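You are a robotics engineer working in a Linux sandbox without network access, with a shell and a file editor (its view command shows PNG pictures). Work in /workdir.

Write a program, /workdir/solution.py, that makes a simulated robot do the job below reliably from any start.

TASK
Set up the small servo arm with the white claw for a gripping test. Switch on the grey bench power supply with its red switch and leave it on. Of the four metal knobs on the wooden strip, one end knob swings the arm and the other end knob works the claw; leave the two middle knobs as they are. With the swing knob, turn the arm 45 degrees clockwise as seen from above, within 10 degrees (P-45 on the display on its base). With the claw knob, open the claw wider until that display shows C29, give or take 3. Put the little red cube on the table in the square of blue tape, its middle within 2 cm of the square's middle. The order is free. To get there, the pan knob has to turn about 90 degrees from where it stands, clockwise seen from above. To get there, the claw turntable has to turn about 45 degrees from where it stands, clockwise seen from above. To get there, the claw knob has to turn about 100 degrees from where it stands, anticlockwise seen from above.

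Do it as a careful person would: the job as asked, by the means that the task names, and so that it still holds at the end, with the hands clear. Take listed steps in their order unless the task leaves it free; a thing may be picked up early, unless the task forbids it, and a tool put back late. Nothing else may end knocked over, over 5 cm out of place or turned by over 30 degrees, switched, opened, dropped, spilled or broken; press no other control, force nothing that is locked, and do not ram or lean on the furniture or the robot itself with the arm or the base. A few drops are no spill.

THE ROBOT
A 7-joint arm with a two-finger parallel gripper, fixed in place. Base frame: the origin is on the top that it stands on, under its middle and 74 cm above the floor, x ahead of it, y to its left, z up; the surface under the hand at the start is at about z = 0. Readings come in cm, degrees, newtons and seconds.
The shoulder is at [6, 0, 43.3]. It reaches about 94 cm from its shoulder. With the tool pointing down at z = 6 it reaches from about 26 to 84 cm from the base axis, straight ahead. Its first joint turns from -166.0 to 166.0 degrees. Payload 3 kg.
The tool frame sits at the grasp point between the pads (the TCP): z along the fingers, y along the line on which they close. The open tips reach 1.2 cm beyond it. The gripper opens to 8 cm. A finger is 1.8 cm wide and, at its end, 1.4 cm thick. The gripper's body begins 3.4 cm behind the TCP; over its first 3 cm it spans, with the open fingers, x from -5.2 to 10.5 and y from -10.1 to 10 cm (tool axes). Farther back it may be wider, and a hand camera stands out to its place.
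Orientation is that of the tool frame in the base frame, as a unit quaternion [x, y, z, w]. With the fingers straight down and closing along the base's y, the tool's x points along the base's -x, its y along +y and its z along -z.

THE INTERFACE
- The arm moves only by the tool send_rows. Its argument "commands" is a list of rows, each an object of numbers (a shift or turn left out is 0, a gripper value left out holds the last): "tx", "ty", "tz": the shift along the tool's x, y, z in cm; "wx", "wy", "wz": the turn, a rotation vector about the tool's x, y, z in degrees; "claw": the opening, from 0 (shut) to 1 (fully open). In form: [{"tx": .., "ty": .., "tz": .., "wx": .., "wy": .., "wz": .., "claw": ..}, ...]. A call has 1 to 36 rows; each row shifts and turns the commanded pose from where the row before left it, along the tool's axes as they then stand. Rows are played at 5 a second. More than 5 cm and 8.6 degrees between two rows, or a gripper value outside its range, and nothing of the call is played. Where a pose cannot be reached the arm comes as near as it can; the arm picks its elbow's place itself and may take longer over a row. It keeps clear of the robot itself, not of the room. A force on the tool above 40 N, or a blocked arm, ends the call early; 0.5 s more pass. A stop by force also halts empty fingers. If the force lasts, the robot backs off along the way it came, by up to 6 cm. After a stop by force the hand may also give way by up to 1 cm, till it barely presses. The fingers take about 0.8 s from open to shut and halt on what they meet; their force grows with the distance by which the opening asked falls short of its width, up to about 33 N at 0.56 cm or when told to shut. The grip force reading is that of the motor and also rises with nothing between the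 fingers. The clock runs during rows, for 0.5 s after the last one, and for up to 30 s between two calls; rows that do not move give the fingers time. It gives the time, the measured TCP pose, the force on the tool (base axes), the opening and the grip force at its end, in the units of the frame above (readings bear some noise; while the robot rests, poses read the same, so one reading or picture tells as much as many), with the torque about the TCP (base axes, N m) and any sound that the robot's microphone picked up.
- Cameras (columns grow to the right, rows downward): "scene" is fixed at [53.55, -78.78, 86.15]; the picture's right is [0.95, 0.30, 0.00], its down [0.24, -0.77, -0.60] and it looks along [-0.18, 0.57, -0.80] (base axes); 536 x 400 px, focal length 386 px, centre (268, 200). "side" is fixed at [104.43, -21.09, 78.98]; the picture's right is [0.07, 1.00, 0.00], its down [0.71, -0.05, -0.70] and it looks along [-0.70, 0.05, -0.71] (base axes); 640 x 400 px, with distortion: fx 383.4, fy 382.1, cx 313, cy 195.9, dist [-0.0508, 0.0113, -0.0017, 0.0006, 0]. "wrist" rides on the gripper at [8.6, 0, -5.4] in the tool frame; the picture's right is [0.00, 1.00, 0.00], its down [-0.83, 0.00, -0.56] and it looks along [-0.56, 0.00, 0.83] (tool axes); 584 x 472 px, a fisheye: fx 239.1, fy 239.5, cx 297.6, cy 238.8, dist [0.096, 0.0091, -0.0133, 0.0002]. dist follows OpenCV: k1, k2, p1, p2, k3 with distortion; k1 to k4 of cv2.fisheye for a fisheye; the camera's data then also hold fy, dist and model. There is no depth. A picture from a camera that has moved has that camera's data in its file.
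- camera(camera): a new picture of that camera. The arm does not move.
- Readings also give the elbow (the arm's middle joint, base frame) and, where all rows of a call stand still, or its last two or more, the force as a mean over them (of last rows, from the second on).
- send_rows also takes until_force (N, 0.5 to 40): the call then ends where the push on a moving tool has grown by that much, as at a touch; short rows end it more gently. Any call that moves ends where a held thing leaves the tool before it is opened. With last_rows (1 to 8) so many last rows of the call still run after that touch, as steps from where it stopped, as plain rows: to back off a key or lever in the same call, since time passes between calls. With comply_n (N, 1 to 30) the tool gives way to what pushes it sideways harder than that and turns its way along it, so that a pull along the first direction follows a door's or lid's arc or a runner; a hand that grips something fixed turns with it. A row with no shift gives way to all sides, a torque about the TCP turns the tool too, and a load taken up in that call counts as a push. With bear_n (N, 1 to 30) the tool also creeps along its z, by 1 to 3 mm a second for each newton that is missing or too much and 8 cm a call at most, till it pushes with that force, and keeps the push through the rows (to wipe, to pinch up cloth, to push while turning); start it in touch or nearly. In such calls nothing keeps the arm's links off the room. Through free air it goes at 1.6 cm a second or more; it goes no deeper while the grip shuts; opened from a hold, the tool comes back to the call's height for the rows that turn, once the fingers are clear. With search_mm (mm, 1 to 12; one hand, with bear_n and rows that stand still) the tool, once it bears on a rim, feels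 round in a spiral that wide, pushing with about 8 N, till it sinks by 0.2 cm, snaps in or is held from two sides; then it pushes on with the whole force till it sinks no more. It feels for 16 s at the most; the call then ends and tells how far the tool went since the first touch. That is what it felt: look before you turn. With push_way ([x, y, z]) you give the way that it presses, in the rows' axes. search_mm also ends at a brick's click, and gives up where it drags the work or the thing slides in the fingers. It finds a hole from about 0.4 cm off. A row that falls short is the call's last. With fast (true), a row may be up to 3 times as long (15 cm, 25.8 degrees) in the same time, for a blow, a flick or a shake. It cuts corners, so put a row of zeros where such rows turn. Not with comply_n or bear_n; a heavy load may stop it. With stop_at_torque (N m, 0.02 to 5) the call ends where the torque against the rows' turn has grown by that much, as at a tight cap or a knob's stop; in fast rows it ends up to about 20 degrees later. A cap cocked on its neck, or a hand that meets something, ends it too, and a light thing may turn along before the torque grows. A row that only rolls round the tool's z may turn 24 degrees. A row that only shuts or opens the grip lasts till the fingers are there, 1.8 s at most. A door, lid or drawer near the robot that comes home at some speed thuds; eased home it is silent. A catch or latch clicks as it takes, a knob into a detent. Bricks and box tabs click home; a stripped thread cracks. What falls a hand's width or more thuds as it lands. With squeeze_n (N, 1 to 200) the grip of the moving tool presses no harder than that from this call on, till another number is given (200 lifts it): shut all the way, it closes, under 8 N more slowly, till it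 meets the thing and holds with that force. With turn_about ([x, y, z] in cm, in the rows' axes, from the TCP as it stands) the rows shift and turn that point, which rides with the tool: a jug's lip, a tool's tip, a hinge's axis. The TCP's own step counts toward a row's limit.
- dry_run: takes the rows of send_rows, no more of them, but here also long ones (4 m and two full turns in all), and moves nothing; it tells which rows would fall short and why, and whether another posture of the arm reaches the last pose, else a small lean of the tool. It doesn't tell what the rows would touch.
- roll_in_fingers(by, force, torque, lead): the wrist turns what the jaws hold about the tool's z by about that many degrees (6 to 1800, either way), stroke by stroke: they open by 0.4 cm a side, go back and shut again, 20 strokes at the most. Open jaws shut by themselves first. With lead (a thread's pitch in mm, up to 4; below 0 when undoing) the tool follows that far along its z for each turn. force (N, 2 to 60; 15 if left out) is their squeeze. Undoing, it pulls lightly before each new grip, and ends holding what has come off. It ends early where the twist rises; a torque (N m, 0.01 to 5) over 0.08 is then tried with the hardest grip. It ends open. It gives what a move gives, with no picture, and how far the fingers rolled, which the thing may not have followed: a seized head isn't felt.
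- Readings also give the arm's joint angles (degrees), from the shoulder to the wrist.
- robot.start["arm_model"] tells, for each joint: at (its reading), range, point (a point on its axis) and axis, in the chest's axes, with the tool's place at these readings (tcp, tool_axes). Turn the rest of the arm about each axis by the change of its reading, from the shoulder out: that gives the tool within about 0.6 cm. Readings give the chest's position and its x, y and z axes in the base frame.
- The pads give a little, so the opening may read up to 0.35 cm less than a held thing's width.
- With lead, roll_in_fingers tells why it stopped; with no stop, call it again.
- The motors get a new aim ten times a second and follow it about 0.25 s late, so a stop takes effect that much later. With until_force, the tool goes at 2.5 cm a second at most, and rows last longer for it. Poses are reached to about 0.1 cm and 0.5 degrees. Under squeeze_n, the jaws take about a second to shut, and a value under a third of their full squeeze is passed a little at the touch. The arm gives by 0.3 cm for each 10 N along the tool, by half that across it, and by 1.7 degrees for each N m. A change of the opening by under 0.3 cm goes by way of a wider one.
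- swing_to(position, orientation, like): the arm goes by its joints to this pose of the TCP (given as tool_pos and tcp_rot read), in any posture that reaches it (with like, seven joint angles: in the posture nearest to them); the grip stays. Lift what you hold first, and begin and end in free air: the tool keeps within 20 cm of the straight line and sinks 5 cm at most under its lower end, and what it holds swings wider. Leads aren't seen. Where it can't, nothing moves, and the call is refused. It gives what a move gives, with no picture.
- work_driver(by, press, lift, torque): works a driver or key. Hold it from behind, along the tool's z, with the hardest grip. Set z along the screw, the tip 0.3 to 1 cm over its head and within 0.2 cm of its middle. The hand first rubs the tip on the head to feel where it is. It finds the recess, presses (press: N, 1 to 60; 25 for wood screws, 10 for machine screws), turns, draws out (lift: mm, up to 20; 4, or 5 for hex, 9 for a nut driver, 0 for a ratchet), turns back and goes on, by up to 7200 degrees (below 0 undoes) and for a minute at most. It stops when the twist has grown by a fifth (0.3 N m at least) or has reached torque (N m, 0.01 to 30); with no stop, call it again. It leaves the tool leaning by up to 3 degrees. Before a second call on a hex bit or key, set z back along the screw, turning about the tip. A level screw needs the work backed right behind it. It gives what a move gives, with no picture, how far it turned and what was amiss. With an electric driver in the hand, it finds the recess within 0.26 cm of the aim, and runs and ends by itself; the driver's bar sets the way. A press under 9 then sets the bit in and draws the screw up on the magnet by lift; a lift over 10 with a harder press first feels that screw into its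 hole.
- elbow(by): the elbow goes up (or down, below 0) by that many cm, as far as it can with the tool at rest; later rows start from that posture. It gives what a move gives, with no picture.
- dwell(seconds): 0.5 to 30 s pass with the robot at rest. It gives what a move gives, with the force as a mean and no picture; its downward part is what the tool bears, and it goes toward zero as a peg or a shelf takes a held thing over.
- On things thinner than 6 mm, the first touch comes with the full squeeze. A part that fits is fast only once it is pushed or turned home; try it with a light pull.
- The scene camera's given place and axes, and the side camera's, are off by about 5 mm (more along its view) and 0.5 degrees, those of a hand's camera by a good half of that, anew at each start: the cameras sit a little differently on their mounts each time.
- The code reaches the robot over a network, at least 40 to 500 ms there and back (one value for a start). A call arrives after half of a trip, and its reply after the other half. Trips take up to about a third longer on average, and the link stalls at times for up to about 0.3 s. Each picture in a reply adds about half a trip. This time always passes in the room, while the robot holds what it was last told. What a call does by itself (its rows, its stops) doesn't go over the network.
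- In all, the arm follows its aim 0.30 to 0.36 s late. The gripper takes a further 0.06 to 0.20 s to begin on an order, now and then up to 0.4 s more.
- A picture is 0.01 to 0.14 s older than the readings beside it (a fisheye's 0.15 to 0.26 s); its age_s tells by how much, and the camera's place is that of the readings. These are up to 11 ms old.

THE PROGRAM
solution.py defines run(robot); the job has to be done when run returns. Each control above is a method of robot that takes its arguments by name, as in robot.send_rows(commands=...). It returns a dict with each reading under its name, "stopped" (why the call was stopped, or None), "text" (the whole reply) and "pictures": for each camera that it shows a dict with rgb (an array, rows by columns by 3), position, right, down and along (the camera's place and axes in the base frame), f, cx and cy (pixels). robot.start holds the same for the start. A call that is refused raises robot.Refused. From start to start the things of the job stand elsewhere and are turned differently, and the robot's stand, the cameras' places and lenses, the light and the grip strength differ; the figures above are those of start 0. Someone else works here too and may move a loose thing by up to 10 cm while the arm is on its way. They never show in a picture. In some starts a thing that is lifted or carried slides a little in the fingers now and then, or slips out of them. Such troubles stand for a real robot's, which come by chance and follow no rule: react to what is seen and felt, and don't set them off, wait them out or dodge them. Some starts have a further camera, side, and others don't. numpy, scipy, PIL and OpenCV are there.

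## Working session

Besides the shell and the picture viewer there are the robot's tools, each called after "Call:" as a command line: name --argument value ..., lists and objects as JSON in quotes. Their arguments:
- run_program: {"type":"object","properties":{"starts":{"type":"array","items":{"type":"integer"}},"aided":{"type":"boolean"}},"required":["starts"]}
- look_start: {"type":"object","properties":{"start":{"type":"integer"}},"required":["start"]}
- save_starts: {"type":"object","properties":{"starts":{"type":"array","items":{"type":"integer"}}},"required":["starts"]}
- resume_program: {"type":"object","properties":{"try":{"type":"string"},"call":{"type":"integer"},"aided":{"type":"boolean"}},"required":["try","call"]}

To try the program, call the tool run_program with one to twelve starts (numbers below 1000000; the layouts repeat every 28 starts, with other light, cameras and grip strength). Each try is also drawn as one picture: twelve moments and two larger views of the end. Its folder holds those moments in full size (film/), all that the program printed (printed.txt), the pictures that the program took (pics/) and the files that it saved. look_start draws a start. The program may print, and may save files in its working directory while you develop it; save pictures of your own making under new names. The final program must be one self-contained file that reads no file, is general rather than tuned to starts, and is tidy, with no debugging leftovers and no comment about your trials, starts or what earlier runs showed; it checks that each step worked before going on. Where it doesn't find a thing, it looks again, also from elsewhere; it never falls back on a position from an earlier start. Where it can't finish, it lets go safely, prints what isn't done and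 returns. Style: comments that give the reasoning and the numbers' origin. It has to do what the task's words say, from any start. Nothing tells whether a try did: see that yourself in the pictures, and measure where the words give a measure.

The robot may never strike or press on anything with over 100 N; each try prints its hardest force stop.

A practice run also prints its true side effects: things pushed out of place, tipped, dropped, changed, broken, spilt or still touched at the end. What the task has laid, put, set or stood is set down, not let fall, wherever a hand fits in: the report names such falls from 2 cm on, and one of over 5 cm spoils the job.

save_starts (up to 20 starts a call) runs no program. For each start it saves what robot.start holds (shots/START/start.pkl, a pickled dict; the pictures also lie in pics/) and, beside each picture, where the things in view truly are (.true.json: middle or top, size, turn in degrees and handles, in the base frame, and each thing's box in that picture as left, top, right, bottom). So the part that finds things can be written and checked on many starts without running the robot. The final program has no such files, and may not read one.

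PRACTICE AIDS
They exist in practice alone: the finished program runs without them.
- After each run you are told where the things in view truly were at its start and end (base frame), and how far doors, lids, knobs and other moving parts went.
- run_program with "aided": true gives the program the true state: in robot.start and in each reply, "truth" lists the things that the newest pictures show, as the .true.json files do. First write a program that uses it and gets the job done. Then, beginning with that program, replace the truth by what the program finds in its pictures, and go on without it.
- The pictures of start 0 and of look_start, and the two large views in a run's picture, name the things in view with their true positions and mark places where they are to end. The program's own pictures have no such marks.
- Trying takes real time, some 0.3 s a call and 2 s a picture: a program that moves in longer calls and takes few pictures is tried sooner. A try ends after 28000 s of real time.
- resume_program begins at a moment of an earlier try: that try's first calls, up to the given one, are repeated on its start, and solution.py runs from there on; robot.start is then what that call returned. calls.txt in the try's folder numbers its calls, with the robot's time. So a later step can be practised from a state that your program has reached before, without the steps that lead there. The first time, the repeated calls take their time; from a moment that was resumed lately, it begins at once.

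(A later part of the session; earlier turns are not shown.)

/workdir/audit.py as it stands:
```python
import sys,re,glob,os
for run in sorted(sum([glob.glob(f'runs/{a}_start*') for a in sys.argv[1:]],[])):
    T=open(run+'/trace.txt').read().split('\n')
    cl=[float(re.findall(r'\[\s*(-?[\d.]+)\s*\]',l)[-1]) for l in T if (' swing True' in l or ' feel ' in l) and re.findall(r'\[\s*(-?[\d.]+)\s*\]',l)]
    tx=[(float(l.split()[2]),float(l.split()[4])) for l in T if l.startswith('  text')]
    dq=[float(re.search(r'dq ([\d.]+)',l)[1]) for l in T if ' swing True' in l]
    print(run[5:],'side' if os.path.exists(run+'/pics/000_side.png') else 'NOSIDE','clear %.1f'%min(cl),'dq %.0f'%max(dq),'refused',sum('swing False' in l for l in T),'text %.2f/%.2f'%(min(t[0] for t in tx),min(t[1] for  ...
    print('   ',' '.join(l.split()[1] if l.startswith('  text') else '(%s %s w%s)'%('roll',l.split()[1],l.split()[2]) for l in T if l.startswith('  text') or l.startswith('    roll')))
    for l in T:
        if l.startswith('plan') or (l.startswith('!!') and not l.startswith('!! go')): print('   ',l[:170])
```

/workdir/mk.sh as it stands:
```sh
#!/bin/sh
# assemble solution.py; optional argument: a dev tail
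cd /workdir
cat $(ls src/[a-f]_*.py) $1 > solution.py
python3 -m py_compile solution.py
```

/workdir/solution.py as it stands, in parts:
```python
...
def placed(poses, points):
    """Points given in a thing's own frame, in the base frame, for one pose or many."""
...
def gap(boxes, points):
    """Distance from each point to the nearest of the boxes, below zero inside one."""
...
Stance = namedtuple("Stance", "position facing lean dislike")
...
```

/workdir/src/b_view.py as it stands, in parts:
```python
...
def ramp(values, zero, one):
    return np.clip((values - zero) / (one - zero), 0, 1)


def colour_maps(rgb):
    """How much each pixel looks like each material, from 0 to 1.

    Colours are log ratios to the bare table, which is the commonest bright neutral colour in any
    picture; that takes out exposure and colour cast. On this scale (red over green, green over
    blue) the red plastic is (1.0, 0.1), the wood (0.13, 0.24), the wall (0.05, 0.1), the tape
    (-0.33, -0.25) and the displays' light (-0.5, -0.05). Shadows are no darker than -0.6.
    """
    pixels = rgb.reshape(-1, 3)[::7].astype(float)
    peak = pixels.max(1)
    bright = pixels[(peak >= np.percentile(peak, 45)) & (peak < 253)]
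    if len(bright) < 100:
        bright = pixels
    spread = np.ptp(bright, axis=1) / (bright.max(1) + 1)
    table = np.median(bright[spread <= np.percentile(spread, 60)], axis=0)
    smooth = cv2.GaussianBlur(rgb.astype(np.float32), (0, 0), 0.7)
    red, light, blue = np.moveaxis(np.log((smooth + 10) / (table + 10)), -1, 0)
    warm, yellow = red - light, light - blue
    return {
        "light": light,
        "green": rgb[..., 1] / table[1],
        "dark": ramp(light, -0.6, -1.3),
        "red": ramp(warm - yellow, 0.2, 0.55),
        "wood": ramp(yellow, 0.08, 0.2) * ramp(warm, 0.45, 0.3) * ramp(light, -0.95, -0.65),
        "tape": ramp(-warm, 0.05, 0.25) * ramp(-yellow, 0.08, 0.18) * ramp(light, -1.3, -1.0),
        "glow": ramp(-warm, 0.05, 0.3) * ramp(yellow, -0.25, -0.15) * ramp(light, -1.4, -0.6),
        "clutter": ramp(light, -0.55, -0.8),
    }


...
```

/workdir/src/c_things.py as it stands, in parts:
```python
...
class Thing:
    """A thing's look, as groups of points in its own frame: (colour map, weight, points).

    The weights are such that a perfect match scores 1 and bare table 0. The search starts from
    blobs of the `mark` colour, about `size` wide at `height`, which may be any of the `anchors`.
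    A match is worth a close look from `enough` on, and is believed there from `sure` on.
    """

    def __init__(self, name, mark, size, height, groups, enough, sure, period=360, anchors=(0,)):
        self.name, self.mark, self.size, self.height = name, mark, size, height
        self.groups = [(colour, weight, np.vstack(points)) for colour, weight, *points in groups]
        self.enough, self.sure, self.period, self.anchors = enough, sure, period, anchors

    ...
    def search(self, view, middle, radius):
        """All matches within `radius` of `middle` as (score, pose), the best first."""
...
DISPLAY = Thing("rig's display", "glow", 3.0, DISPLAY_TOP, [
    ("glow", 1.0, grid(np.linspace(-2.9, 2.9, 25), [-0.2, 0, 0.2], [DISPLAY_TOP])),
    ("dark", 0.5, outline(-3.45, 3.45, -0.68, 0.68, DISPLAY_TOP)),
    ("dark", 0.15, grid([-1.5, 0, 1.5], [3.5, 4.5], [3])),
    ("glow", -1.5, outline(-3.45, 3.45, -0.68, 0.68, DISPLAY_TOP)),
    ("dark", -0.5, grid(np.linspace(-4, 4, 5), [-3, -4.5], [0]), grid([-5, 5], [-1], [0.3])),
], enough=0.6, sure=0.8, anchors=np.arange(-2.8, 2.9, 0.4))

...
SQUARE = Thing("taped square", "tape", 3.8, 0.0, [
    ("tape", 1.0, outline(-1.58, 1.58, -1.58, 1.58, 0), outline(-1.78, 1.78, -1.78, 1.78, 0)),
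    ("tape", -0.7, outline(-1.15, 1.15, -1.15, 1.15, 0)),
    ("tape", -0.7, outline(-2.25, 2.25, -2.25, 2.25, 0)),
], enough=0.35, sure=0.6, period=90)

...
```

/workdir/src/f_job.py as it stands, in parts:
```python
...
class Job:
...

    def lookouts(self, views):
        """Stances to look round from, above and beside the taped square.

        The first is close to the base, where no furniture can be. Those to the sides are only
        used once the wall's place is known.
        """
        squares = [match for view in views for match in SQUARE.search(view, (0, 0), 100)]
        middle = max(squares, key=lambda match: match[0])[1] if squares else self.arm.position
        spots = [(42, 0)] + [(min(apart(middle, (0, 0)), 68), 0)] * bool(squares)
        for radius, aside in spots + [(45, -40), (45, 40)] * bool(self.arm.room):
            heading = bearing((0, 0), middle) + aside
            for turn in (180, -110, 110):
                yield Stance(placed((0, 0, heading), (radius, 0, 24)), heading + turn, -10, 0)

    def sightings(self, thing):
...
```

```bash
cd /workdir; python3 - <<'E'
def sub(f,pairs):
    s=open(f).read()
    for a,b in pairs:
        assert s.count(a)==1,(f,a,s.count(a))
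        s=s.replace(a,b)
    open(f,'w').write(s)
sub('src/b_view.py',[('''ramp(-warm, 0.05, 0.25) * ramp(-yellow, 0.08, 0.18) * ramp(light, -1.3, -1.0)''','''ramp(blue - red, 0.06, 0.4) * ramp(light, -1.3, -1.0)''')])
sub('src/c_things.py',[('''], enough=0.35, sure=0.6, period=90)''','''], enough=0.25, sure=0.7, period=90)''')])
s=open('src/f_job.py').read()
i,j=s.index('    def lookouts'),s.index('        for radius, aside in')
k=s.index('\n',j)
s=s[:i]+'''    def lookouts(self, views):
        """Stances to look round from: toward the square or the rig, and to either side of there.

        The first is close to the base, where no furniture can be. The others are only used
        where the bench has been seen, or once the wall's place is known.
        """
        squares = [match for view in views for match in SQUARE.search(view, (0, 0), 100)]
        marks = [self.poses[thing] for thing in (SQUARE, DISPLAY) if thing in self.poses]
        marks += [pose for _, pose in sorted(squares, key=lambda match: -match[0])]
        middle = marks[0] if marks else self.arm.position
        spots = [(42, 0), (65, 0), (45, -40), (45, 40), (65, -25), (65, 25)]
        for radius, aside in spots if self.arm.room else spots[:2 if marks else 1]:'''+s[k:]
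open('src/f_job.py','w').write(s)
E
sed -n 25,50p runs/013_start1007/trace.txt | cut -c1-170; for r in 1017 1016 21; do echo == $r; grep -E "matches .* 2 |^!!" runs/013_start$r/trace.txt | cut -c1-150; done; python3 audit.py 013 2>&1 | grep -v "find Unf" | cut -c1-260
```

```text
        fingers (8.0,) -> 8.0
  lit 0.71
on; mount [-0.02  0.26 -0.26] 0.90
  matches rig's display 2 0.79[ 92.94 -17.28 190.  ] 0.79[ 92.95 -17.27 190.  ] 0.67[ -1.72 -30.92 336.  ]
!! go NoWay('the hand has no free way there')
      swing True [-77.  48.  47. 102. -32.  56. -73.] dq 2.0 [ 57.09 -34.4   18.9 ] [11.87]
      swing True [-102.   31.   27.  118.   -8.   55.  -20.] dq 2.1 [ 20.41 -49.19  17.82] [11.87]
      swing True [-122.   20.    2.  136.   17.   52.   14.] dq 1.9 [-11.79 -36.14  16.02] [11.87]
    go [-11.74 -36.17  16.  ] 391 30 67
  matches rig's display 1 
      swing True [-92.  27.   2. 125.  23.  53.  25.] dq 1.7 [ 11.22 -47.08  15.89] [11.87]
      swing True [-63.  33.   5. 115.  29.  53.  37.] dq 0.4 [ 39.55 -42.46  16.  ] [11.87]
    go [ 39.61 -42.47  16.  ] 63 30 24
  matches rig's display 1 1.54[ 46.55 -34.7   -1.5 ]
      swing True [-63.  32.   4. 117.  34.  49.  40.] dq 1.0 [ 39.32 -43.34  15.96] [11.87]
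        feel [ 39.36 -43.42   4.15] err [ 0.05 -0.03  0.01] [-64.  49.   6. 109.  37.  41.  35.] [11.87] 
    go [ 39.31 -43.39   4.14] 54 30 3
  matches rig's display 1 1.39[ 46.5  -34.74  -0.25]
  text P0T0R0C18 0.89 lead 0.08
values {'P': 0, 'T': 0, 'R': 0, 'C': 18} True
  matches knob strip 2 0.57[  9.79 -37.32  38.25] 0.57[  9.79 -37.33  38.  ] 0.57[  9.78 -37.31  38.25]
        feel [ 39.31 -43.4   16.06] err [-0.06  0.02  0.06] [-62.  32.   3. 116.  35.  50.  40.] [11.87] 
      swing True [-47.  26. -17. 128.  40.  35.  54.] dq 0.8 [ 29.75 -46.66  16.66] [11.87]
      swing True [-38.  23. -33. 142.  42.  25.  85.] dq 0.3 [ 16.73 -43.69  15.28] [11.87]
      swing True [-26.  19. -47. 155.  48.  18.  99.] dq 0.3 [ 10.4  -38.09  16.01] [11.87]
        feel [ 10.46 -38.16  12.92] err [ 0.05 -0.05 -0.08] [-35.  24. -36. 151.  60.  16.  89.] [11.87] 
== 1017
  matches power supply 2 0.97[77.27  0.85  0.25]
  matches rig's display 2 0.81[ 92.89 -17.26   9.  ] 0.80[ 92.92 -17.25   9.25] 0.68[ 47.32 -35.23   2.5 ]
  matches knob strip 2 0.35[-29.26  69.51  30.  ] 0.35[-29.26  69.51  30.  ] 0.34[ 12.01 -40.07  38.75]
!! go NoWay('the hand has no free way there')
  matches taped square 2 0.73[ 62.13 -30.79   0.  ]
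  matches red cube 2 0.63[56.24 -8.12 75.5 ]
== 1016
  matches power supply 2 0.98[75.71  0.03  0.  ]
  matches rig's display 2 0.82[ 92.94 -17.5    8.75] 0.82[ 92.93 -17.5  188.5 ] 0.81[ 44.97 -36.49 355.5 ]
  matches knob strip 2 
  matches knob strip 2 
  matches knob strip 2 
  matches knob strip 2 0.31[-12.64 -19.68 245.75]
  matches knob strip 2 0.41[ 41.39 -34.86  26.  ]
  matches knob strip 2 
  matches knob strip 2 0.40[ 12.13 -39.14  38.75] 0.40[ 12.13 -39.15  38.75] 0.32[  6.93 -35.58 323.75]
  matches taped square 2 0.73[ 60.41 -32.09   0.12]
  matches red cube 2 0.88[ 64.58 -16.51   1.25] 0.63[ 62.85 -17.8   -0.25] 0.39[ 94.98 -31.12  48.62]
== 21
  matches power supply 2 0.73[ -0.99  66.71 450.75] 0.56[  5.61  73.95 185.25]
  matches rig's display 2 0.77[17.19 82.91 99.5 ] 0.76[17.2  82.9  99.75]
  matches rig's display 2 0.70[35.21 36.54 78.  ]
  matches knob strip 2 0.72[ 37.98   1.8  130.25] 0.72[ 37.98   1.8  130.25] 0.72[ 38.    1.8 130. ]
  matches taped square 2 
  matches taped square 2 
  matches taped square 2 
  matches taped square 2 
  matches taped square 2 
  matches taped square 2 
  matches taped square 2 
  matches taped square 2 0.74[30.54 51.87  0.38]
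  matches red cube 2 0.70[28.83 62.18 60.75] 0.67[ 33.24  60.68 -18.25] 0.33[34.94 85.03 38.75]
013_start1007 side clear 2.0 dq 18 refused 0 text 0.76/0.06 lit ['0.00', '0.71'] noway 17
    P0T0R0C18 (roll -96 w0.54) P0T0R0C29 (roll 90 w0.53) P-43T0R0C29 P-43T0R0C29
013_start1016 side clear 2.9 dq 7 refused 0 text 0.76/0.08 lit ['0.00', '0.69'] noway 0
    P0T0R0C18 (roll -96 w0.53) P0T0R0C27 (roll -17 w0.54) P0T0R0C29 (roll 90 w0.5) P-39T0R0C29 (roll 12 w0.54) P-45T0R0C29 P-45T0R0C29
    plan [ 64.29 -16.67   3.5 ] pan -45 grip 94 0 99 landing 419 0 hops 2
013_start1017 side clear 2.9 dq 5 refused 0 text 0.81/0.06 lit ['0.00', '0.65'] noway 1
    P0T0R0C18 (roll -96 w0.5) P0T0R0C27 (roll -17 w0.53) P0T0R0C29 (roll 90 w0.5) P-41T0R0C29 (roll 8 w0.51) P-44T0R0C29 P-44T0R0C29
    plan [56.15 -8.09 21.75] pan -44 grip 202 -10 130 landing 390 -10 hops 9
013_start21 side clear 3.7 dq 18 refused 0 text 0.82/0.04 lit ['0.00', '0.68'] noway 0
    P0T0R0C18 (roll -96 w0.55) P0T0R0C29 (roll 90 w0.41) P-32T0R0C29 (roll 26 w0.38) P-46T0R0C29 P-46T0R0C29
    plan [33.34 60.56 27.75] pan -46 grip 130 0 122 landing 135 0 hops 2
```

```bash
cd /workdir; for r in 1007 21; do echo == $r; grep -n -E "dq (1[0-9]|[7-9])\." runs/013_start$r/trace.txt | cut -c1-150; grep -n -E "\[ ?[0-2]\.[0-9]*\] ?$" runs/013_start$r/trace.txt | cut -c1-150; done; sed -n 20,42p runs/013_start21/trace.txt | cut -c1-150; sed -n 1,22p runs/013_start1007/trace.txt | cut -c1-150
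```

```text
== 1007
144:      swing True [-46.   0. -15. 147. -13.  18.  47.] dq 17.9 [ 29.96 -43.68  29.18] [11.87]
171:      swing True [-35.  -2. -20. 155.  21.  26. -96.] dq 8.6 [ 30.09 -33.46  24.01] [11.45]
198:      swing True [-83.   3. -12. 149. -20.  24.  81.] dq 7.0 [  1.53 -44.94  23.98] [11.87]
201:      swing True [-49.   0. -19. 148. -14.  20.  57.] dq 12.0 [ 24.25 -44.21  27.47] [11.87]
271:      swing True [-61.   0. -13. 148. -15.  20.  58.] dq 9.6 [ 19.91 -46.36  28.14] [11.87]
295:      swing True [-35.  -3. -20. 160.   1.  12.  -7.] dq 9.2 [ 30.07 -33.46  24.05] [11.1]
298:      swing True [-36.  -2. -19. 155.  21.  26. -96.] dq 17.0 [ 30.11 -33.44  24.02] [11.53]
301:      swing True [-36.  -2. -18. 156. -25.  23.  86.] dq 8.8 [ 30.03 -33.45  23.97] [11.34]
327:      swing True [-50.   0. -14. 149. -13.  21.  47.] dq 10.8 [ 26.64 -42.3   26.93] [11.87]
351:      swing True [-30.  -3. -25. 160.  -0.  12.  -7.] dq 8.5 [ 30.04 -33.49  24.05] [11.2]
15:      swing True [-49.  73.  61.  81. -49.  60. -76.] dq 1.7 [76.89 -3.54 16.01] [2.87]
21:      swing True [-49.  74.  62.  81. -50.  60. -75.] dq 3.1 [76.94 -3.6  16.03] [2.89]
164:      swing True [ 12. -10. -23. 164. -33.  25.  97.] dq 3.6 [41.59 -5.85 24.04] [1.99]
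222:      swing True [ 13. -10. -25. 164. -33.  25.  97.] dq 4.5 [41.54 -5.79 23.98] [2.12]
291:      swing True [ 13. -10. -24. 164. -33.  25.  97.] dq 4.3 [41.61 -5.85 23.99] [1.99]
347:      swing True [ 12. -10. -23. 164. -32.  25.  97.] dq 2.5 [41.57 -5.95 24.02] [2.11]
== 21
177:      swing True [  5.  -5. -13. 159.  21.  24. -91.] dq 7.1 [44.78 -4.48 24.01] [15.1]
184:      swing True [  2.  -2.  15. 149. -26.  21.  78.] dq 17.5 [51.7  14.68 29.04] [16.86]
      swing True [ 32.  63.  59.  99. -49.  50. -65.] dq 1.8 [11.04 66.07 18.01] [7.57]
      swing True [ 28.  61.  60. 103. -48.  49. -64.] dq 1.1 [12.8  63.84 17.97] [9.08]
    go [12.79 63.86 18.  ] -10 -15 42
        fingers (8.0,) -> 7.97
  lit 0.68
on; mount [-0.21  0.2   0.05] 0.91
  matches rig's display 2 0.77[17.19 82.91 99.5 ] 0.76[17.2  82.9  99.75]
      swing True [ 40.  61.  47.  84. -29.  52. -15.] dq 0.5 [19.25 70.05 18.32] [12.93]
      swing True [47. 64. 32. 65. -8. 57. 30.] dq 0.3 [30.24 72.52 18.07] [16.99]
      swing True [60. 74. 20. 46. 12. 61. 85.] dq 2.5 [27.11 77.45 15.96] [11.04]
    go [27.1  77.46 16.  ] 154 30 61
  matches rig's display 1 0.77[ 17.48  83.4  100.5 ] 0.77[ 17.46  83.4  280.25]
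      swing True [ 32.  60.  45.  82. -17.  52.  76.] dq 1.6 [30.68 67.66 19.3 ] [17.8]
      swing True [  4.  46.  68. 119. -43.  43.  67.] dq 3.0 [24.77 56.77 26.53] [16.14]
      swing True [-23.  32.  91. 155. -69.  34.  57.] dq 1.4 [13.9  39.61 24.01] [7.62]
    go [13.87 39.64 24.  ] 251 -10 225
  matches rig's display 2 0.70[35.21 36.54 78.  ]
      swing True [-19.  30.  74. 150. -38.  32.  55.] dq 2.4 [22.38 37.7  20.55] [14.87]
      swing True [-16.  29.  57. 144.  -8.  31.  54.] dq 2.3 [31.98 34.08 17.77] [17.8]
      swing True [-12.  27.  40. 139.  23.  31.  53.] dq 1.4 [42.48 27.81 16.02] [17.8]
    go [42.43 27.84 16.  ] 133 30 52
  matches rig's display 1 1.52[34.75 36.48 89.  ]
      swing True [  4.  27.  27. 132.  25.  40.  44.] dq 0.5 [43.54 29.3  16.02] [17.8]
  matches power supply 2 0.62[76.51  4.49  0.  ]
      swing True [-58.  31.  26. 120. -20.  41. -67.] dq 0.5 [ 53.37 -28.71  17.39] [14.99]
      swing True [-54.  61.  53.  93. -39.  51. -72.] dq 2.2 [73.49 -9.47 17.97] [7.33]
    go [73.51 -9.51 18.  ] -100 -15 97
  matches power supply 1 0.98[76.94  1.28  0.  ]
      swing True [-54.  60.  52.  92. -37.  51. -74.] dq 1.9 [ 73.66 -10.55  17.94] [5.12]
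      swing True [-54.  61.  52.  91. -37.  52. -75.] dq 2.3 [ 73.77 -11.66  17.95] [5.94]
      swing True [-55.  61.  52.  90. -38.  52. -76.] dq 2.7 [ 73.96 -12.73  17.95] [6.72]
    go [ 73.94 -12.72  18.  ] -100 -15 61
  matches power supply 1 0.93[76.94  1.37  0.  ]
  lit 0.00
        fingers (0,) -> 0.01
      swing True [-57.  64.  51.  84. -41.  54. -64.] dq 0.7 [ 74.54 -19.69  17.22] [11.87]
      swing True [-54.  69.  55.  82. -44.  57. -70.] dq 0.8 [ 75.24 -14.25  15.44] [9.25]
      swing True [-49.  73.  61.  81. -49.  60. -76.] dq 1.7 [76.89 -3.54 16.01] [2.87]
    go [76.94 -3.63 16.  ] -90 -17 174
  matches power supply 1 1.00[76.94  1.22  0.  ]
      swing True [-44.  79.  60.  80. -55.  56. -70.] dq 3.5 [76.9   2.37 11.21] [3.47]
        feel [76.97  2.4   9.68] err [0.03 0.03 0.48] [-42.  79.  57.  79. -52.  54. -72.] [4.31] stopped in row 21: the force on the tool changed by 
        feel [76.96  2.37 11.12] err [-0.01 -0.03 -0.06] [-42.  77.  57.  80. -51.  54. -72.] [3.35] 
      swing True [-49.  74.  62.  81. -50.  60. -75.] dq 3.1 [76.94 -3.6  16.03] [2.89]
      swing True [-77.  68.  60.  97. -49.  53. -72.] dq 2.2 [ 66.46 -25.57  16.02] [11.87]
```

```bash
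cd /workdir; for t in "rig's display" "knob strip" "taped square" "red cube" "power supply"; do echo "$t:"; cat runs/01[13]_start*/trace.txt | grep "matches $t 1 " | sed -E "s/.*matches $t 1 ([0-9.]*).*/\1/" | sort -n | head -12 | tr '\n' ' '; echo; done
python3 - <<'E'
def sub(f,pairs):
    s=open(f).read()
    for a,b in pairs:
        assert s.count(a)==1,(f,a,s.count(a))
        s=s.replace(a,b)
    open(f,'w').write(s)
sub('src/c_things.py',[('''], enough=0.6, sure=0.8, anchors''','''], enough=0.6, sure=0.95, anchors'''),
('''The weights are such that a perfect match scores 1 and bare table 0. The search starts from
    blobs''','''The weights are such that a good match scores about 1 and bare table 0. The search starts from
    blobs''')])
sub('src/f_job.py',[('''            for turn in (180, -110, 110):
                yield Stance(placed((0, 0, heading), (radius, 0, 24)), heading + turn, -10, 0)
''','''            position = placed((0, 0, heading), (radius, 0, 24))
            # The wrist, 22 higher, is level with the shelf and needs room to turn.
            if gap(self.arm.room, position + (0, 0, 22)) > 18:
                yield from (Stance(position, heading + turn, -10, 0) for turn in (180, -110, 110))
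''')])
E
./mk.sh dev4.py; sed -n '/def lookouts/,/def vantages/p' solution.py
```

```text
rig's display:
 0.76 0.77 0.77 1.18 1.19 1.20 1.20 1.20 1.23 1.23 1.24 
knob strip:
 0.35 0.36 0.42 0.45 0.46 0.49 0.76 0.80 0.84 0.86 0.86 
taped square:
0.98 1.00 1.00 1.00 1.00 1.00 1.00 1.00 1.00 
red cube:
0.62 0.62 0.64 0.66 0.66 0.68 0.68 0.69 0.69 0.70 0.70 0.70 
power supply:
0.92 0.92 0.93 0.93 0.95 0.96 0.97 0.97 0.97 0.98 0.99 1.00 
    def lookouts(self, views):
        """Stances to look round from: toward the square or the rig, and to either side of there.

        The first is close to the base, where no furniture can be. The others are only used
        where the bench has been seen, or once the wall's place is known.
        """
        squares = [match for view in views for match in SQUARE.search(view, (0, 0), 100)]
        marks = [self.poses[thing] for thing in (SQUARE, DISPLAY) if thing in self.poses]
        marks += [pose for _, pose in sorted(squares, key=lambda match: -match[0])]
        middle = marks[0] if marks else self.arm.position
        spots = [(42, 0), (65, 0), (45, -40), (45, 40), (65, -25), (65, 25)]
        for radius, aside in spots if self.arm.room else spots[:2 if marks else 1]:
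            heading = bearing((0, 0), middle) + aside
            position = placed((0, 0, heading), (radius, 0, 24))
            # The wrist, 22 higher, is level with the shelf and needs room to turn.
            if gap(self.arm.room, position + (0, 0, 22)) > 18:
                yield from (Stance(position, heading + turn, -10, 0) for turn in (180, -110, 110))

    def sightings(self, thing):
        """Rough poses: where the thing last was, then what the cameras show from place to place."""
        if thing in self.poses:
            yield self.poses[thing]
        views = self.all_views()
        for lookout in itertools.chain([None], self.lookouts(views)):
            if lookout is not None:
                try:
                    self.arm.go([lookout])
                except NoWay:
                    continue
                views = self.all_views()
            tried = []
            for _, pose in self.matches(thing, views):
                if len(tried) < 3 and all(apart(pose, other) > 5 for other in tried):
                    tried.append(pose)
                    yield pose

    def vantages(self, thing, pose):
```

Call:
run_program --starts '[1007,1010,1004,1018]'

```text
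start 1007: the program ran to its end; ended at 370 s after 189 calls; force stops 0; side effects: none; picture: runs/014_start1007/film.png
truly, at the start (base frame, cm): power switch middle [76.8, 1.2, 8.1], turned to -12.0 degrees (shut -12.0, open 12.0); pan knob middle [8.1, -42.6, 2.9], turned to 0.0 degrees (shut -150.0, open 150.0); claw turntable middle [46.5, -30.9, 7.5], turned to -0.0 degrees (shut -75.0, open 75.0); claw knob middle [15.6, -36.7, 2.9], turned to 0.0 degrees (shut -150.0, open 150.0); test cube middle [72.7, -37.4, 0.8], turned 169.0 degrees; taped square top [61.8, -30.5, 0.0], turned 0.0 degrees; tilt knob middle [13.1, -38.7, 2.9], turned to -50.0 degrees (shut -150.0, open 150.0); crocodile clip middle [11.2, -29.2, 5.3], turned -52.0 degrees; roll knob middle [10.6, -40.6, 2.9], turned to -0.0 degrees (shut -150.0, open 150.0); servo lead middle [19.8, -25.7, 2.0]; knob board middle [11.3, -37.8, 2.0], turned 38.0 degrees; tilt wire middle [7.0, -30.1, 6.1]; servo lead rig plug middle [41.3, -28.4, 2.2], turned 0.0 degrees; capacitor middle [6.4, -27.6, 7.4], turned -52.0 degrees; claw wire middle [5.6, -33.4, 5.8]; claw boom middle [51.2, -31.4, 8.6], turned to -0.0 degrees (shut -25.0, open 50.0)
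truly, at the end (base frame, cm): power switch middle [76.8, 1.2, 8.1], turned to 12.0 degrees (shut -12.0, open 12.0); claw turntable middle [46.2, -30.8, 7.5], turned to -44.1 degrees (shut -75.0, open 75.0); test cube middle [61.9, -30.4, 0.8], turned 59.0 degrees; taped square top [61.8, -30.5, 0.0], turned 0.0 degrees; claw thumb middle [58.1, -38.1, 8.8], turned to 28.8 degrees (shut 0.0, open 35.0); claw wrist middle [53.3, -37.9, 7.5], turned to 0.0 degrees (shut -75.0, open 75.0); claw boom middle [49.2, -34.4, 8.6], turned to -0.0 degrees (shut -25.0, open 50.0); claw finger middle [54.5, -41.8, 8.8], turned to 28.8 degrees (shut 0.0, open 35.0); servo claw rig middle [46.5, -30.5, 2.5], turned 0.0 degrees; small bolt middle [79.3, -23.3, 0.7], turned 160.0 degrees; servo lead rig plug middle [41.3, -28.4, 2.2], turned 0.0 degrees; green test lead middle [46.0, -16.9, 2.3]; small bolt middle [79.9, -21.9, 0.7], turned -160.0 degrees; small bolt middle [79.6, -20.7, 0.7], turned 24.0 degrees; screw dish middle [81.0, -22.0, 1.3], turned 0.0 degrees; small bolt middle [81.5, -23.9, 0.7], turned 8.0 degrees
truly, parts that move: power switch turns from -12 (shut) to 12 (open) degrees: -12 at the start, -12 to 12 on the way, 12 at the end; pan knob turns from -150 (shut) to 150 (open) degrees: 0 at the start, -91.2 to 0.1 on the way, -91.2 at the end; claw turntable turns from -75 (shut) to 75 (open) degrees: -0 at the start, -44.1 to -0 on the way, -44.1 at the end; claw knob turns from -150 (shut) to 150 (open) degrees: 0 at the start, -0.1 to 93.7 on the way, 93.7 at the end; tilt knob turns from -150 (shut) to 150 (open) degrees: -50 at the start, -50 to -50 on the way, -50 at the end; roll knob turns from -150 (shut) to 150 (open) degrees: -0 at the start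, -0 to -0 on the way, -0 at the end; claw boom turns from -25 (shut) to 50 (open) degrees: -0 at the start, -0 to -0 on the way, -0 at the end; claw wrist turns from -75 (shut) to 75 (open) degrees: 0 at the start, 0 to 0 on the way, 0 at the end
Done: the supply is on, the display shows P-44 and C29, and the cube is in the square.

start 1010: the program ran to its end; ended at 353 s after 190 calls; force stops 0; side effects: none; picture: runs/014_start1010/film.png
truly, at the start (base frame, cm): power switch middle [71.8, 1.2, 8.1], turned to -12.0 degrees (shut -12.0, open 12.0); claw turntable middle [41.5, -30.9, 7.5], turned to -0.0 degrees (shut -75.0, open 75.0); test cube middle [68.4, -44.2, 0.8], turned 8.0 degrees; taped square top [56.8, -30.5, 0.0], turned 0.0 degrees; claw thumb middle [55.4, -28.5, 8.8], turned to 17.5 degrees (shut 0.0, open 35.0); claw finger middle [55.4, -32.5, 8.8], turned to 17.5 degrees (shut 0.0, open 35.0); claw wrist middle [51.5, -31.1, 7.5], turned to 0.0 degrees (shut -75.0, open 75.0); claw boom middle [46.2, -31.4, 8.6], turned to -0.0 degrees (shut -25.0, open 50.0); white test lead middle [43.9, -12.1, 2.2]; green test lead middle [41.0, -16.9, 2.3]; servo claw rig middle [41.5, -30.5, 2.5], turned 0.0 degrees; servo lead rig plug middle [36.3, -28.4, 2.2], turned 0.0 degrees; banana plug middle [71.0, 7.0, 9.1], turned 0.0 degrees; voltage dial middle [78.5, 0.3, 8.9], turned to 112.5 degrees (shut 0.0, open 270.0); screw dish middle [76.0, -22.0, 1.3], turned 0.0 degrees; small bolt middle [77.6, -21.0, 0.7], turned 105.0 degrees
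truly, at the end (base frame, cm): power switch middle [71.8, 1.2, 8.1], turned to 12.0 degrees (shut -12.0, open 12.0); claw turntable middle [41.2, -30.8, 7.5], turned to -44.6 degrees (shut -75.0, open 75.0); test cube middle [57.0, -30.3, 0.8], turned -120.0 degrees; taped square top [56.8, -30.5, 0.0], turned 0.0 degrees; claw thumb middle [53.0, -38.2, 8.8], turned to 28.6 degrees (shut 0.0, open 35.0); claw wrist middle [48.2, -38.0, 7.5], turned to 0.0 degrees (shut -75.0, open 75.0); claw boom middle [44.2, -34.4, 8.6], turned to -0.0 degrees (shut -25.0, open 50.0); claw finger middle [49.4, -41.9, 8.8], turned to 28.6 degrees (shut 0.0, open 35.0); servo claw rig middle [41.5, -30.5, 2.5], turned 0.0 degrees; small bolt middle [74.3, -23.3, 0.7], turned 160.0 degrees; servo lead rig plug middle [36.3, -28.4, 2.2], turned 0.0 degrees; green test lead middle [41.0, -16.9, 2.3]; small bolt middle [74.9, -21.9, 0.7], turned -160.0 degrees; small bolt middle [74.6, -20.7, 0.7], turned 24.0 degrees; screw dish middle [76.0, -22.0, 1.3], turned 0.0 degrees; small bolt middle [76.5, -23.9, 0.7], turned 8.0 degrees
truly, parts that move: power switch turns from -12 (shut) to 12 (open) degrees: -12 at the start, -12 to 12 on the way, 12 at the end; claw turntable turns from -75 (shut) to 75 (open) degrees: -0 at the start, -44.6 to 1.9 on the way, -44.6 at the end; claw thumb turns from 0 (shut) to 35 (open) degrees: 17.5 at the start, 17.5 to 28.6 on the way, 28.6 at the end; claw finger turns from 0 (shut) to 35 (open) degrees: 17.5 at the start, 17.5 to 28.6 on the way, 28.6 at the end; claw wrist turns from -75 (shut) to 75 (open) degrees: 0 at the start, 0 to 0 on the way, 0 at the end; claw boom turns from -25 (shut) to 50 (open) degrees: -0 at the start, -0 to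 -0 on the way, -0 at the end; voltage dial turns from 0 (shut) to 270 (open) degrees: 112.5 at the start, 112.5 to 112.5 on the way, 112.5 at the end; claw knob turns from -150 (shut) to 150 (open) degrees: 0 at the start, -0.1 to 92 on the way, 91.9 at the end
Done: the supply is on, the display shows P-45 and C29, and the cube is in the square.

start 1004: the program ran to its end; ended at 850 s after 356 calls; force stops 0; side effects: none; picture: runs/014_start1004/film.png
truly, at the start (base frame, cm): power switch middle [-1.2, 66.8, 8.1], turned to -12.0 degrees (shut -12.0, open 12.0); pan knob middle [42.6, -1.9, 2.9], turned to 0.0 degrees (shut -150.0, open 150.0); claw turntable middle [30.8, 36.5, 7.5], turned to -0.0 degrees (shut -75.0, open 75.0); claw knob middle [36.7, 5.6, 2.9], turned to 0.0 degrees (shut -150.0, open 150.0); test cube middle [41.5, 58.6, 0.8], turned 88.0 degrees; taped square top [30.5, 51.8, 0.0], turned 90.0 degrees; claw boom middle [31.4, 41.2, 8.6], turned to -0.0 degrees (shut -25.0, open 50.0); servo lead rig plug middle [28.4, 31.3, 2.2], turned 90.0 degrees; claw wrist middle [31.1, 46.5, 7.5], turned to 0.0 degrees (shut -75.0, open 75.0); servo claw rig middle [30.5, 36.5, 2.5], turned 90.0 degrees; claw finger middle [32.5, 50.4, 8.8], turned to 17.5 degrees (shut 0.0, open 35.0); claw thumb middle [28.5, 50.4, 8.8], turned to 17.5 degrees (shut 0.0, open 35.0); servo lead middle [25.7, 9.8, 2.0]; tilt knob middle [38.7, 3.1, 2.9], turned to -50.0 degrees (shut -150.0, open 150.0); green test lead middle [16.9, 36.0, 2.3]; crocodile clip middle [29.2, 1.2, 5.3], turned 39.0 degrees
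truly, at the end (base frame, cm): power switch middle [-1.2, 66.8, 8.1], turned to 12.0 degrees (shut -12.0, open 12.0); claw turntable middle [30.7, 36.3, 7.5], turned to -44.6 degrees (shut -75.0, open 75.0); test cube middle [30.6, 52.0, 0.8], turned 135.0 degrees; taped square top [30.5, 51.8, 0.0], turned 90.0 degrees; claw thumb middle [38.2, 48.0, 8.8], turned to 29.0 degrees (shut 0.0, open 35.0); claw wrist middle [37.9, 43.2, 7.5], turned to 0.0 degrees (shut -75.0, open 75.0); claw finger middle [41.9, 44.4, 8.8], turned to 29.0 degrees (shut 0.0, open 35.0); claw boom middle [34.4, 39.2, 8.6], turned to -0.1 degrees (shut -25.0, open 50.0); servo claw rig middle [30.5, 36.5, 2.5], turned 90.0 degrees; small bolt middle [23.3, 69.3, 0.7], turned -110.0 degrees; small bolt middle [21.9, 69.9, 0.7], turned -70.0 degrees; servo lead rig plug middle [28.4, 31.3, 2.2], turned 90.0 degrees; small bolt middle [20.7, 69.7, 0.7], turned 114.0 degrees; green test lead middle [16.9, 36.0, 2.3]; small bolt middle [23.9, 71.5, 0.7], turned 98.0 degrees; screw dish middle [22.0, 71.0, 1.3], turned 90.0 degrees
truly, parts that move: power switch turns from -12 (shut) to 12 (open) degrees: -12 at the start, -12 to 12 on the way, 12 at the end; pan knob turns from -150 (shut) to 150 (open) degrees: 0 at the start, -89.4 to 101.1 on the way, -89.3 at the end; claw turntable turns from -75 (shut) to 75 (open) degrees: -0 at the start, -44.6 to 49.9 on the way, -44.6 at the end; claw knob turns from -150 (shut) to 150 (open) degrees: 0 at the start, 0 to 95.1 on the way, 95.1 at the end; claw boom turns from -25 (shut) to 50 (open) degrees: -0 at the start, -0.1 to -0 on the way, -0.1 at the end; claw wrist turns from -75 (shut) to 75 (open) degrees: 0 at the start, 0 to 0 on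 the way, 0 at the end; claw finger turns from 0 (shut) to 35 (open) degrees: 17.5 at the start, 17.5 to 29 on the way, 29 at the end; claw thumb turns from 0 (shut) to 35 (open) degrees: 17.5 at the start, 17.5 to 29 on the way, 29 at the end
Setback: the supply's display is still dark.
Setback: the cube is not where it was seen.
Done: the supply is on, the display shows P-45 and C29, and the cube is in the square.

start 1018: the program ran to its end; ended at 312 s after 158 calls; force stops 0; side effects: none; picture: runs/014_start1018/film.png
truly, at the start (base frame, cm): power switch middle [76.8, 1.2, 8.1], turned to -12.0 degrees (shut -12.0, open 12.0); pan knob middle [8.1, -42.6, 2.9], turned to 0.0 degrees (shut -150.0, open 150.0); claw turntable middle [46.5, -30.9, 7.5], turned to -0.0 degrees (shut -75.0, open 75.0); claw knob middle [15.6, -36.7, 2.9], turned to 0.0 degrees (shut -150.0, open 150.0); test cube middle [74.2, -30.9, 0.8], turned 122.0 degrees; taped square top [61.8, -30.5, 0.0], turned 0.0 degrees; claw boom middle [51.2, -31.4, 8.6], turned to -0.0 degrees (shut -25.0, open 50.0); servo lead rig plug middle [41.3, -28.4, 2.2], turned 0.0 degrees; tilt knob middle [13.1, -38.7, 2.9], turned to -50.0 degrees (shut -150.0, open 150.0); crocodile clip middle [11.2, -29.2, 5.3], turned -52.0 degrees; servo lead middle [19.8, -25.7, 2.0]; roll knob middle [10.6, -40.6, 2.9], turned to -0.0 degrees (shut -150.0, open 150.0); servo claw rig middle [46.5, -30.5, 2.5], turned 0.0 degrees; capacitor middle [6.4, -27.6, 7.4], turned -52.0 degrees; tilt wire middle [7.0, -30.1, 6.1]; knob board middle [11.3, -37.8, 2.0], turned 38.0 degrees
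truly, at the end (base frame, cm): power switch middle [76.8, 1.2, 8.1], turned to 12.0 degrees (shut -12.0, open 12.0); pan knob middle [8.1, -42.6, 2.9], turned to -86.0 degrees (shut -150.0, open 150.0); claw turntable middle [46.3, -30.8, 7.5], turned to -41.8 degrees (shut -75.0, open 75.0); claw knob middle [15.5, -36.7, 2.9], turned to 96.5 degrees (shut -150.0, open 150.0); test cube middle [61.9, -30.6, 0.8], turned 60.0 degrees; taped square top [61.8, -30.5, 0.0], turned 0.0 degrees; claw thumb middle [58.4, -37.6, 8.8], turned to 28.9 degrees (shut 0.0, open 35.0); claw wrist middle [53.6, -37.6, 7.5], turned to 0.0 degrees (shut -75.0, open 75.0); claw finger middle [54.9, -41.5, 8.8], turned to 28.9 degrees (shut 0.0, open 35.0); claw boom middle [49.4, -34.3, 8.6], turned to -0.0 degrees (shut -25.0, open 50.0); servo claw rig middle [46.5, -30.5, 2.5], turned 0.0 degrees; small bolt middle [79.3, -23.3, 0.7], turned 160.0 degrees; servo lead rig plug middle [41.3, -28.4, 2.2], turned 0.0 degrees; green test lead middle [46.0, -16.9, 2.3]; small bolt middle [79.9, -21.9, 0.7], turned -160.0 degrees; small bolt middle [79.6, -20.7, 0.7], turned 24.0 degrees
truly, parts that move: power switch turns from -12 (shut) to 12 (open) degrees: -12 at the start, -12 to 12 on the way, 12 at the end; pan knob turns from -150 (shut) to 150 (open) degrees: 0 at the start, -86 to 0.1 on the way, -86 at the end; claw turntable turns from -75 (shut) to 75 (open) degrees: -0 at the start, -41.8 to -0 on the way, -41.8 at the end; claw knob turns from -150 (shut) to 150 (open) degrees: 0 at the start, 0 to 96.5 on the way, 96.5 at the end; claw boom turns from -25 (shut) to 50 (open) degrees: -0 at the start, -0 to -0 on the way, -0 at the end; tilt knob turns from -150 (shut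) to 150 (open) degrees: -50 at the start, -50 to -50 on the way, -50 at the end; roll knob turns from -150 (shut) to 150 (open) degrees: -0 at the start, -0 to -0 on the way, -0 at the end; claw wrist turns from -75 (shut) to 75 (open) degrees: 0 at the start, 0 to 0 on the way, 0 at the end
Done: the supply is on, the display shows P-42 and C29, and the cube is in the square.
```

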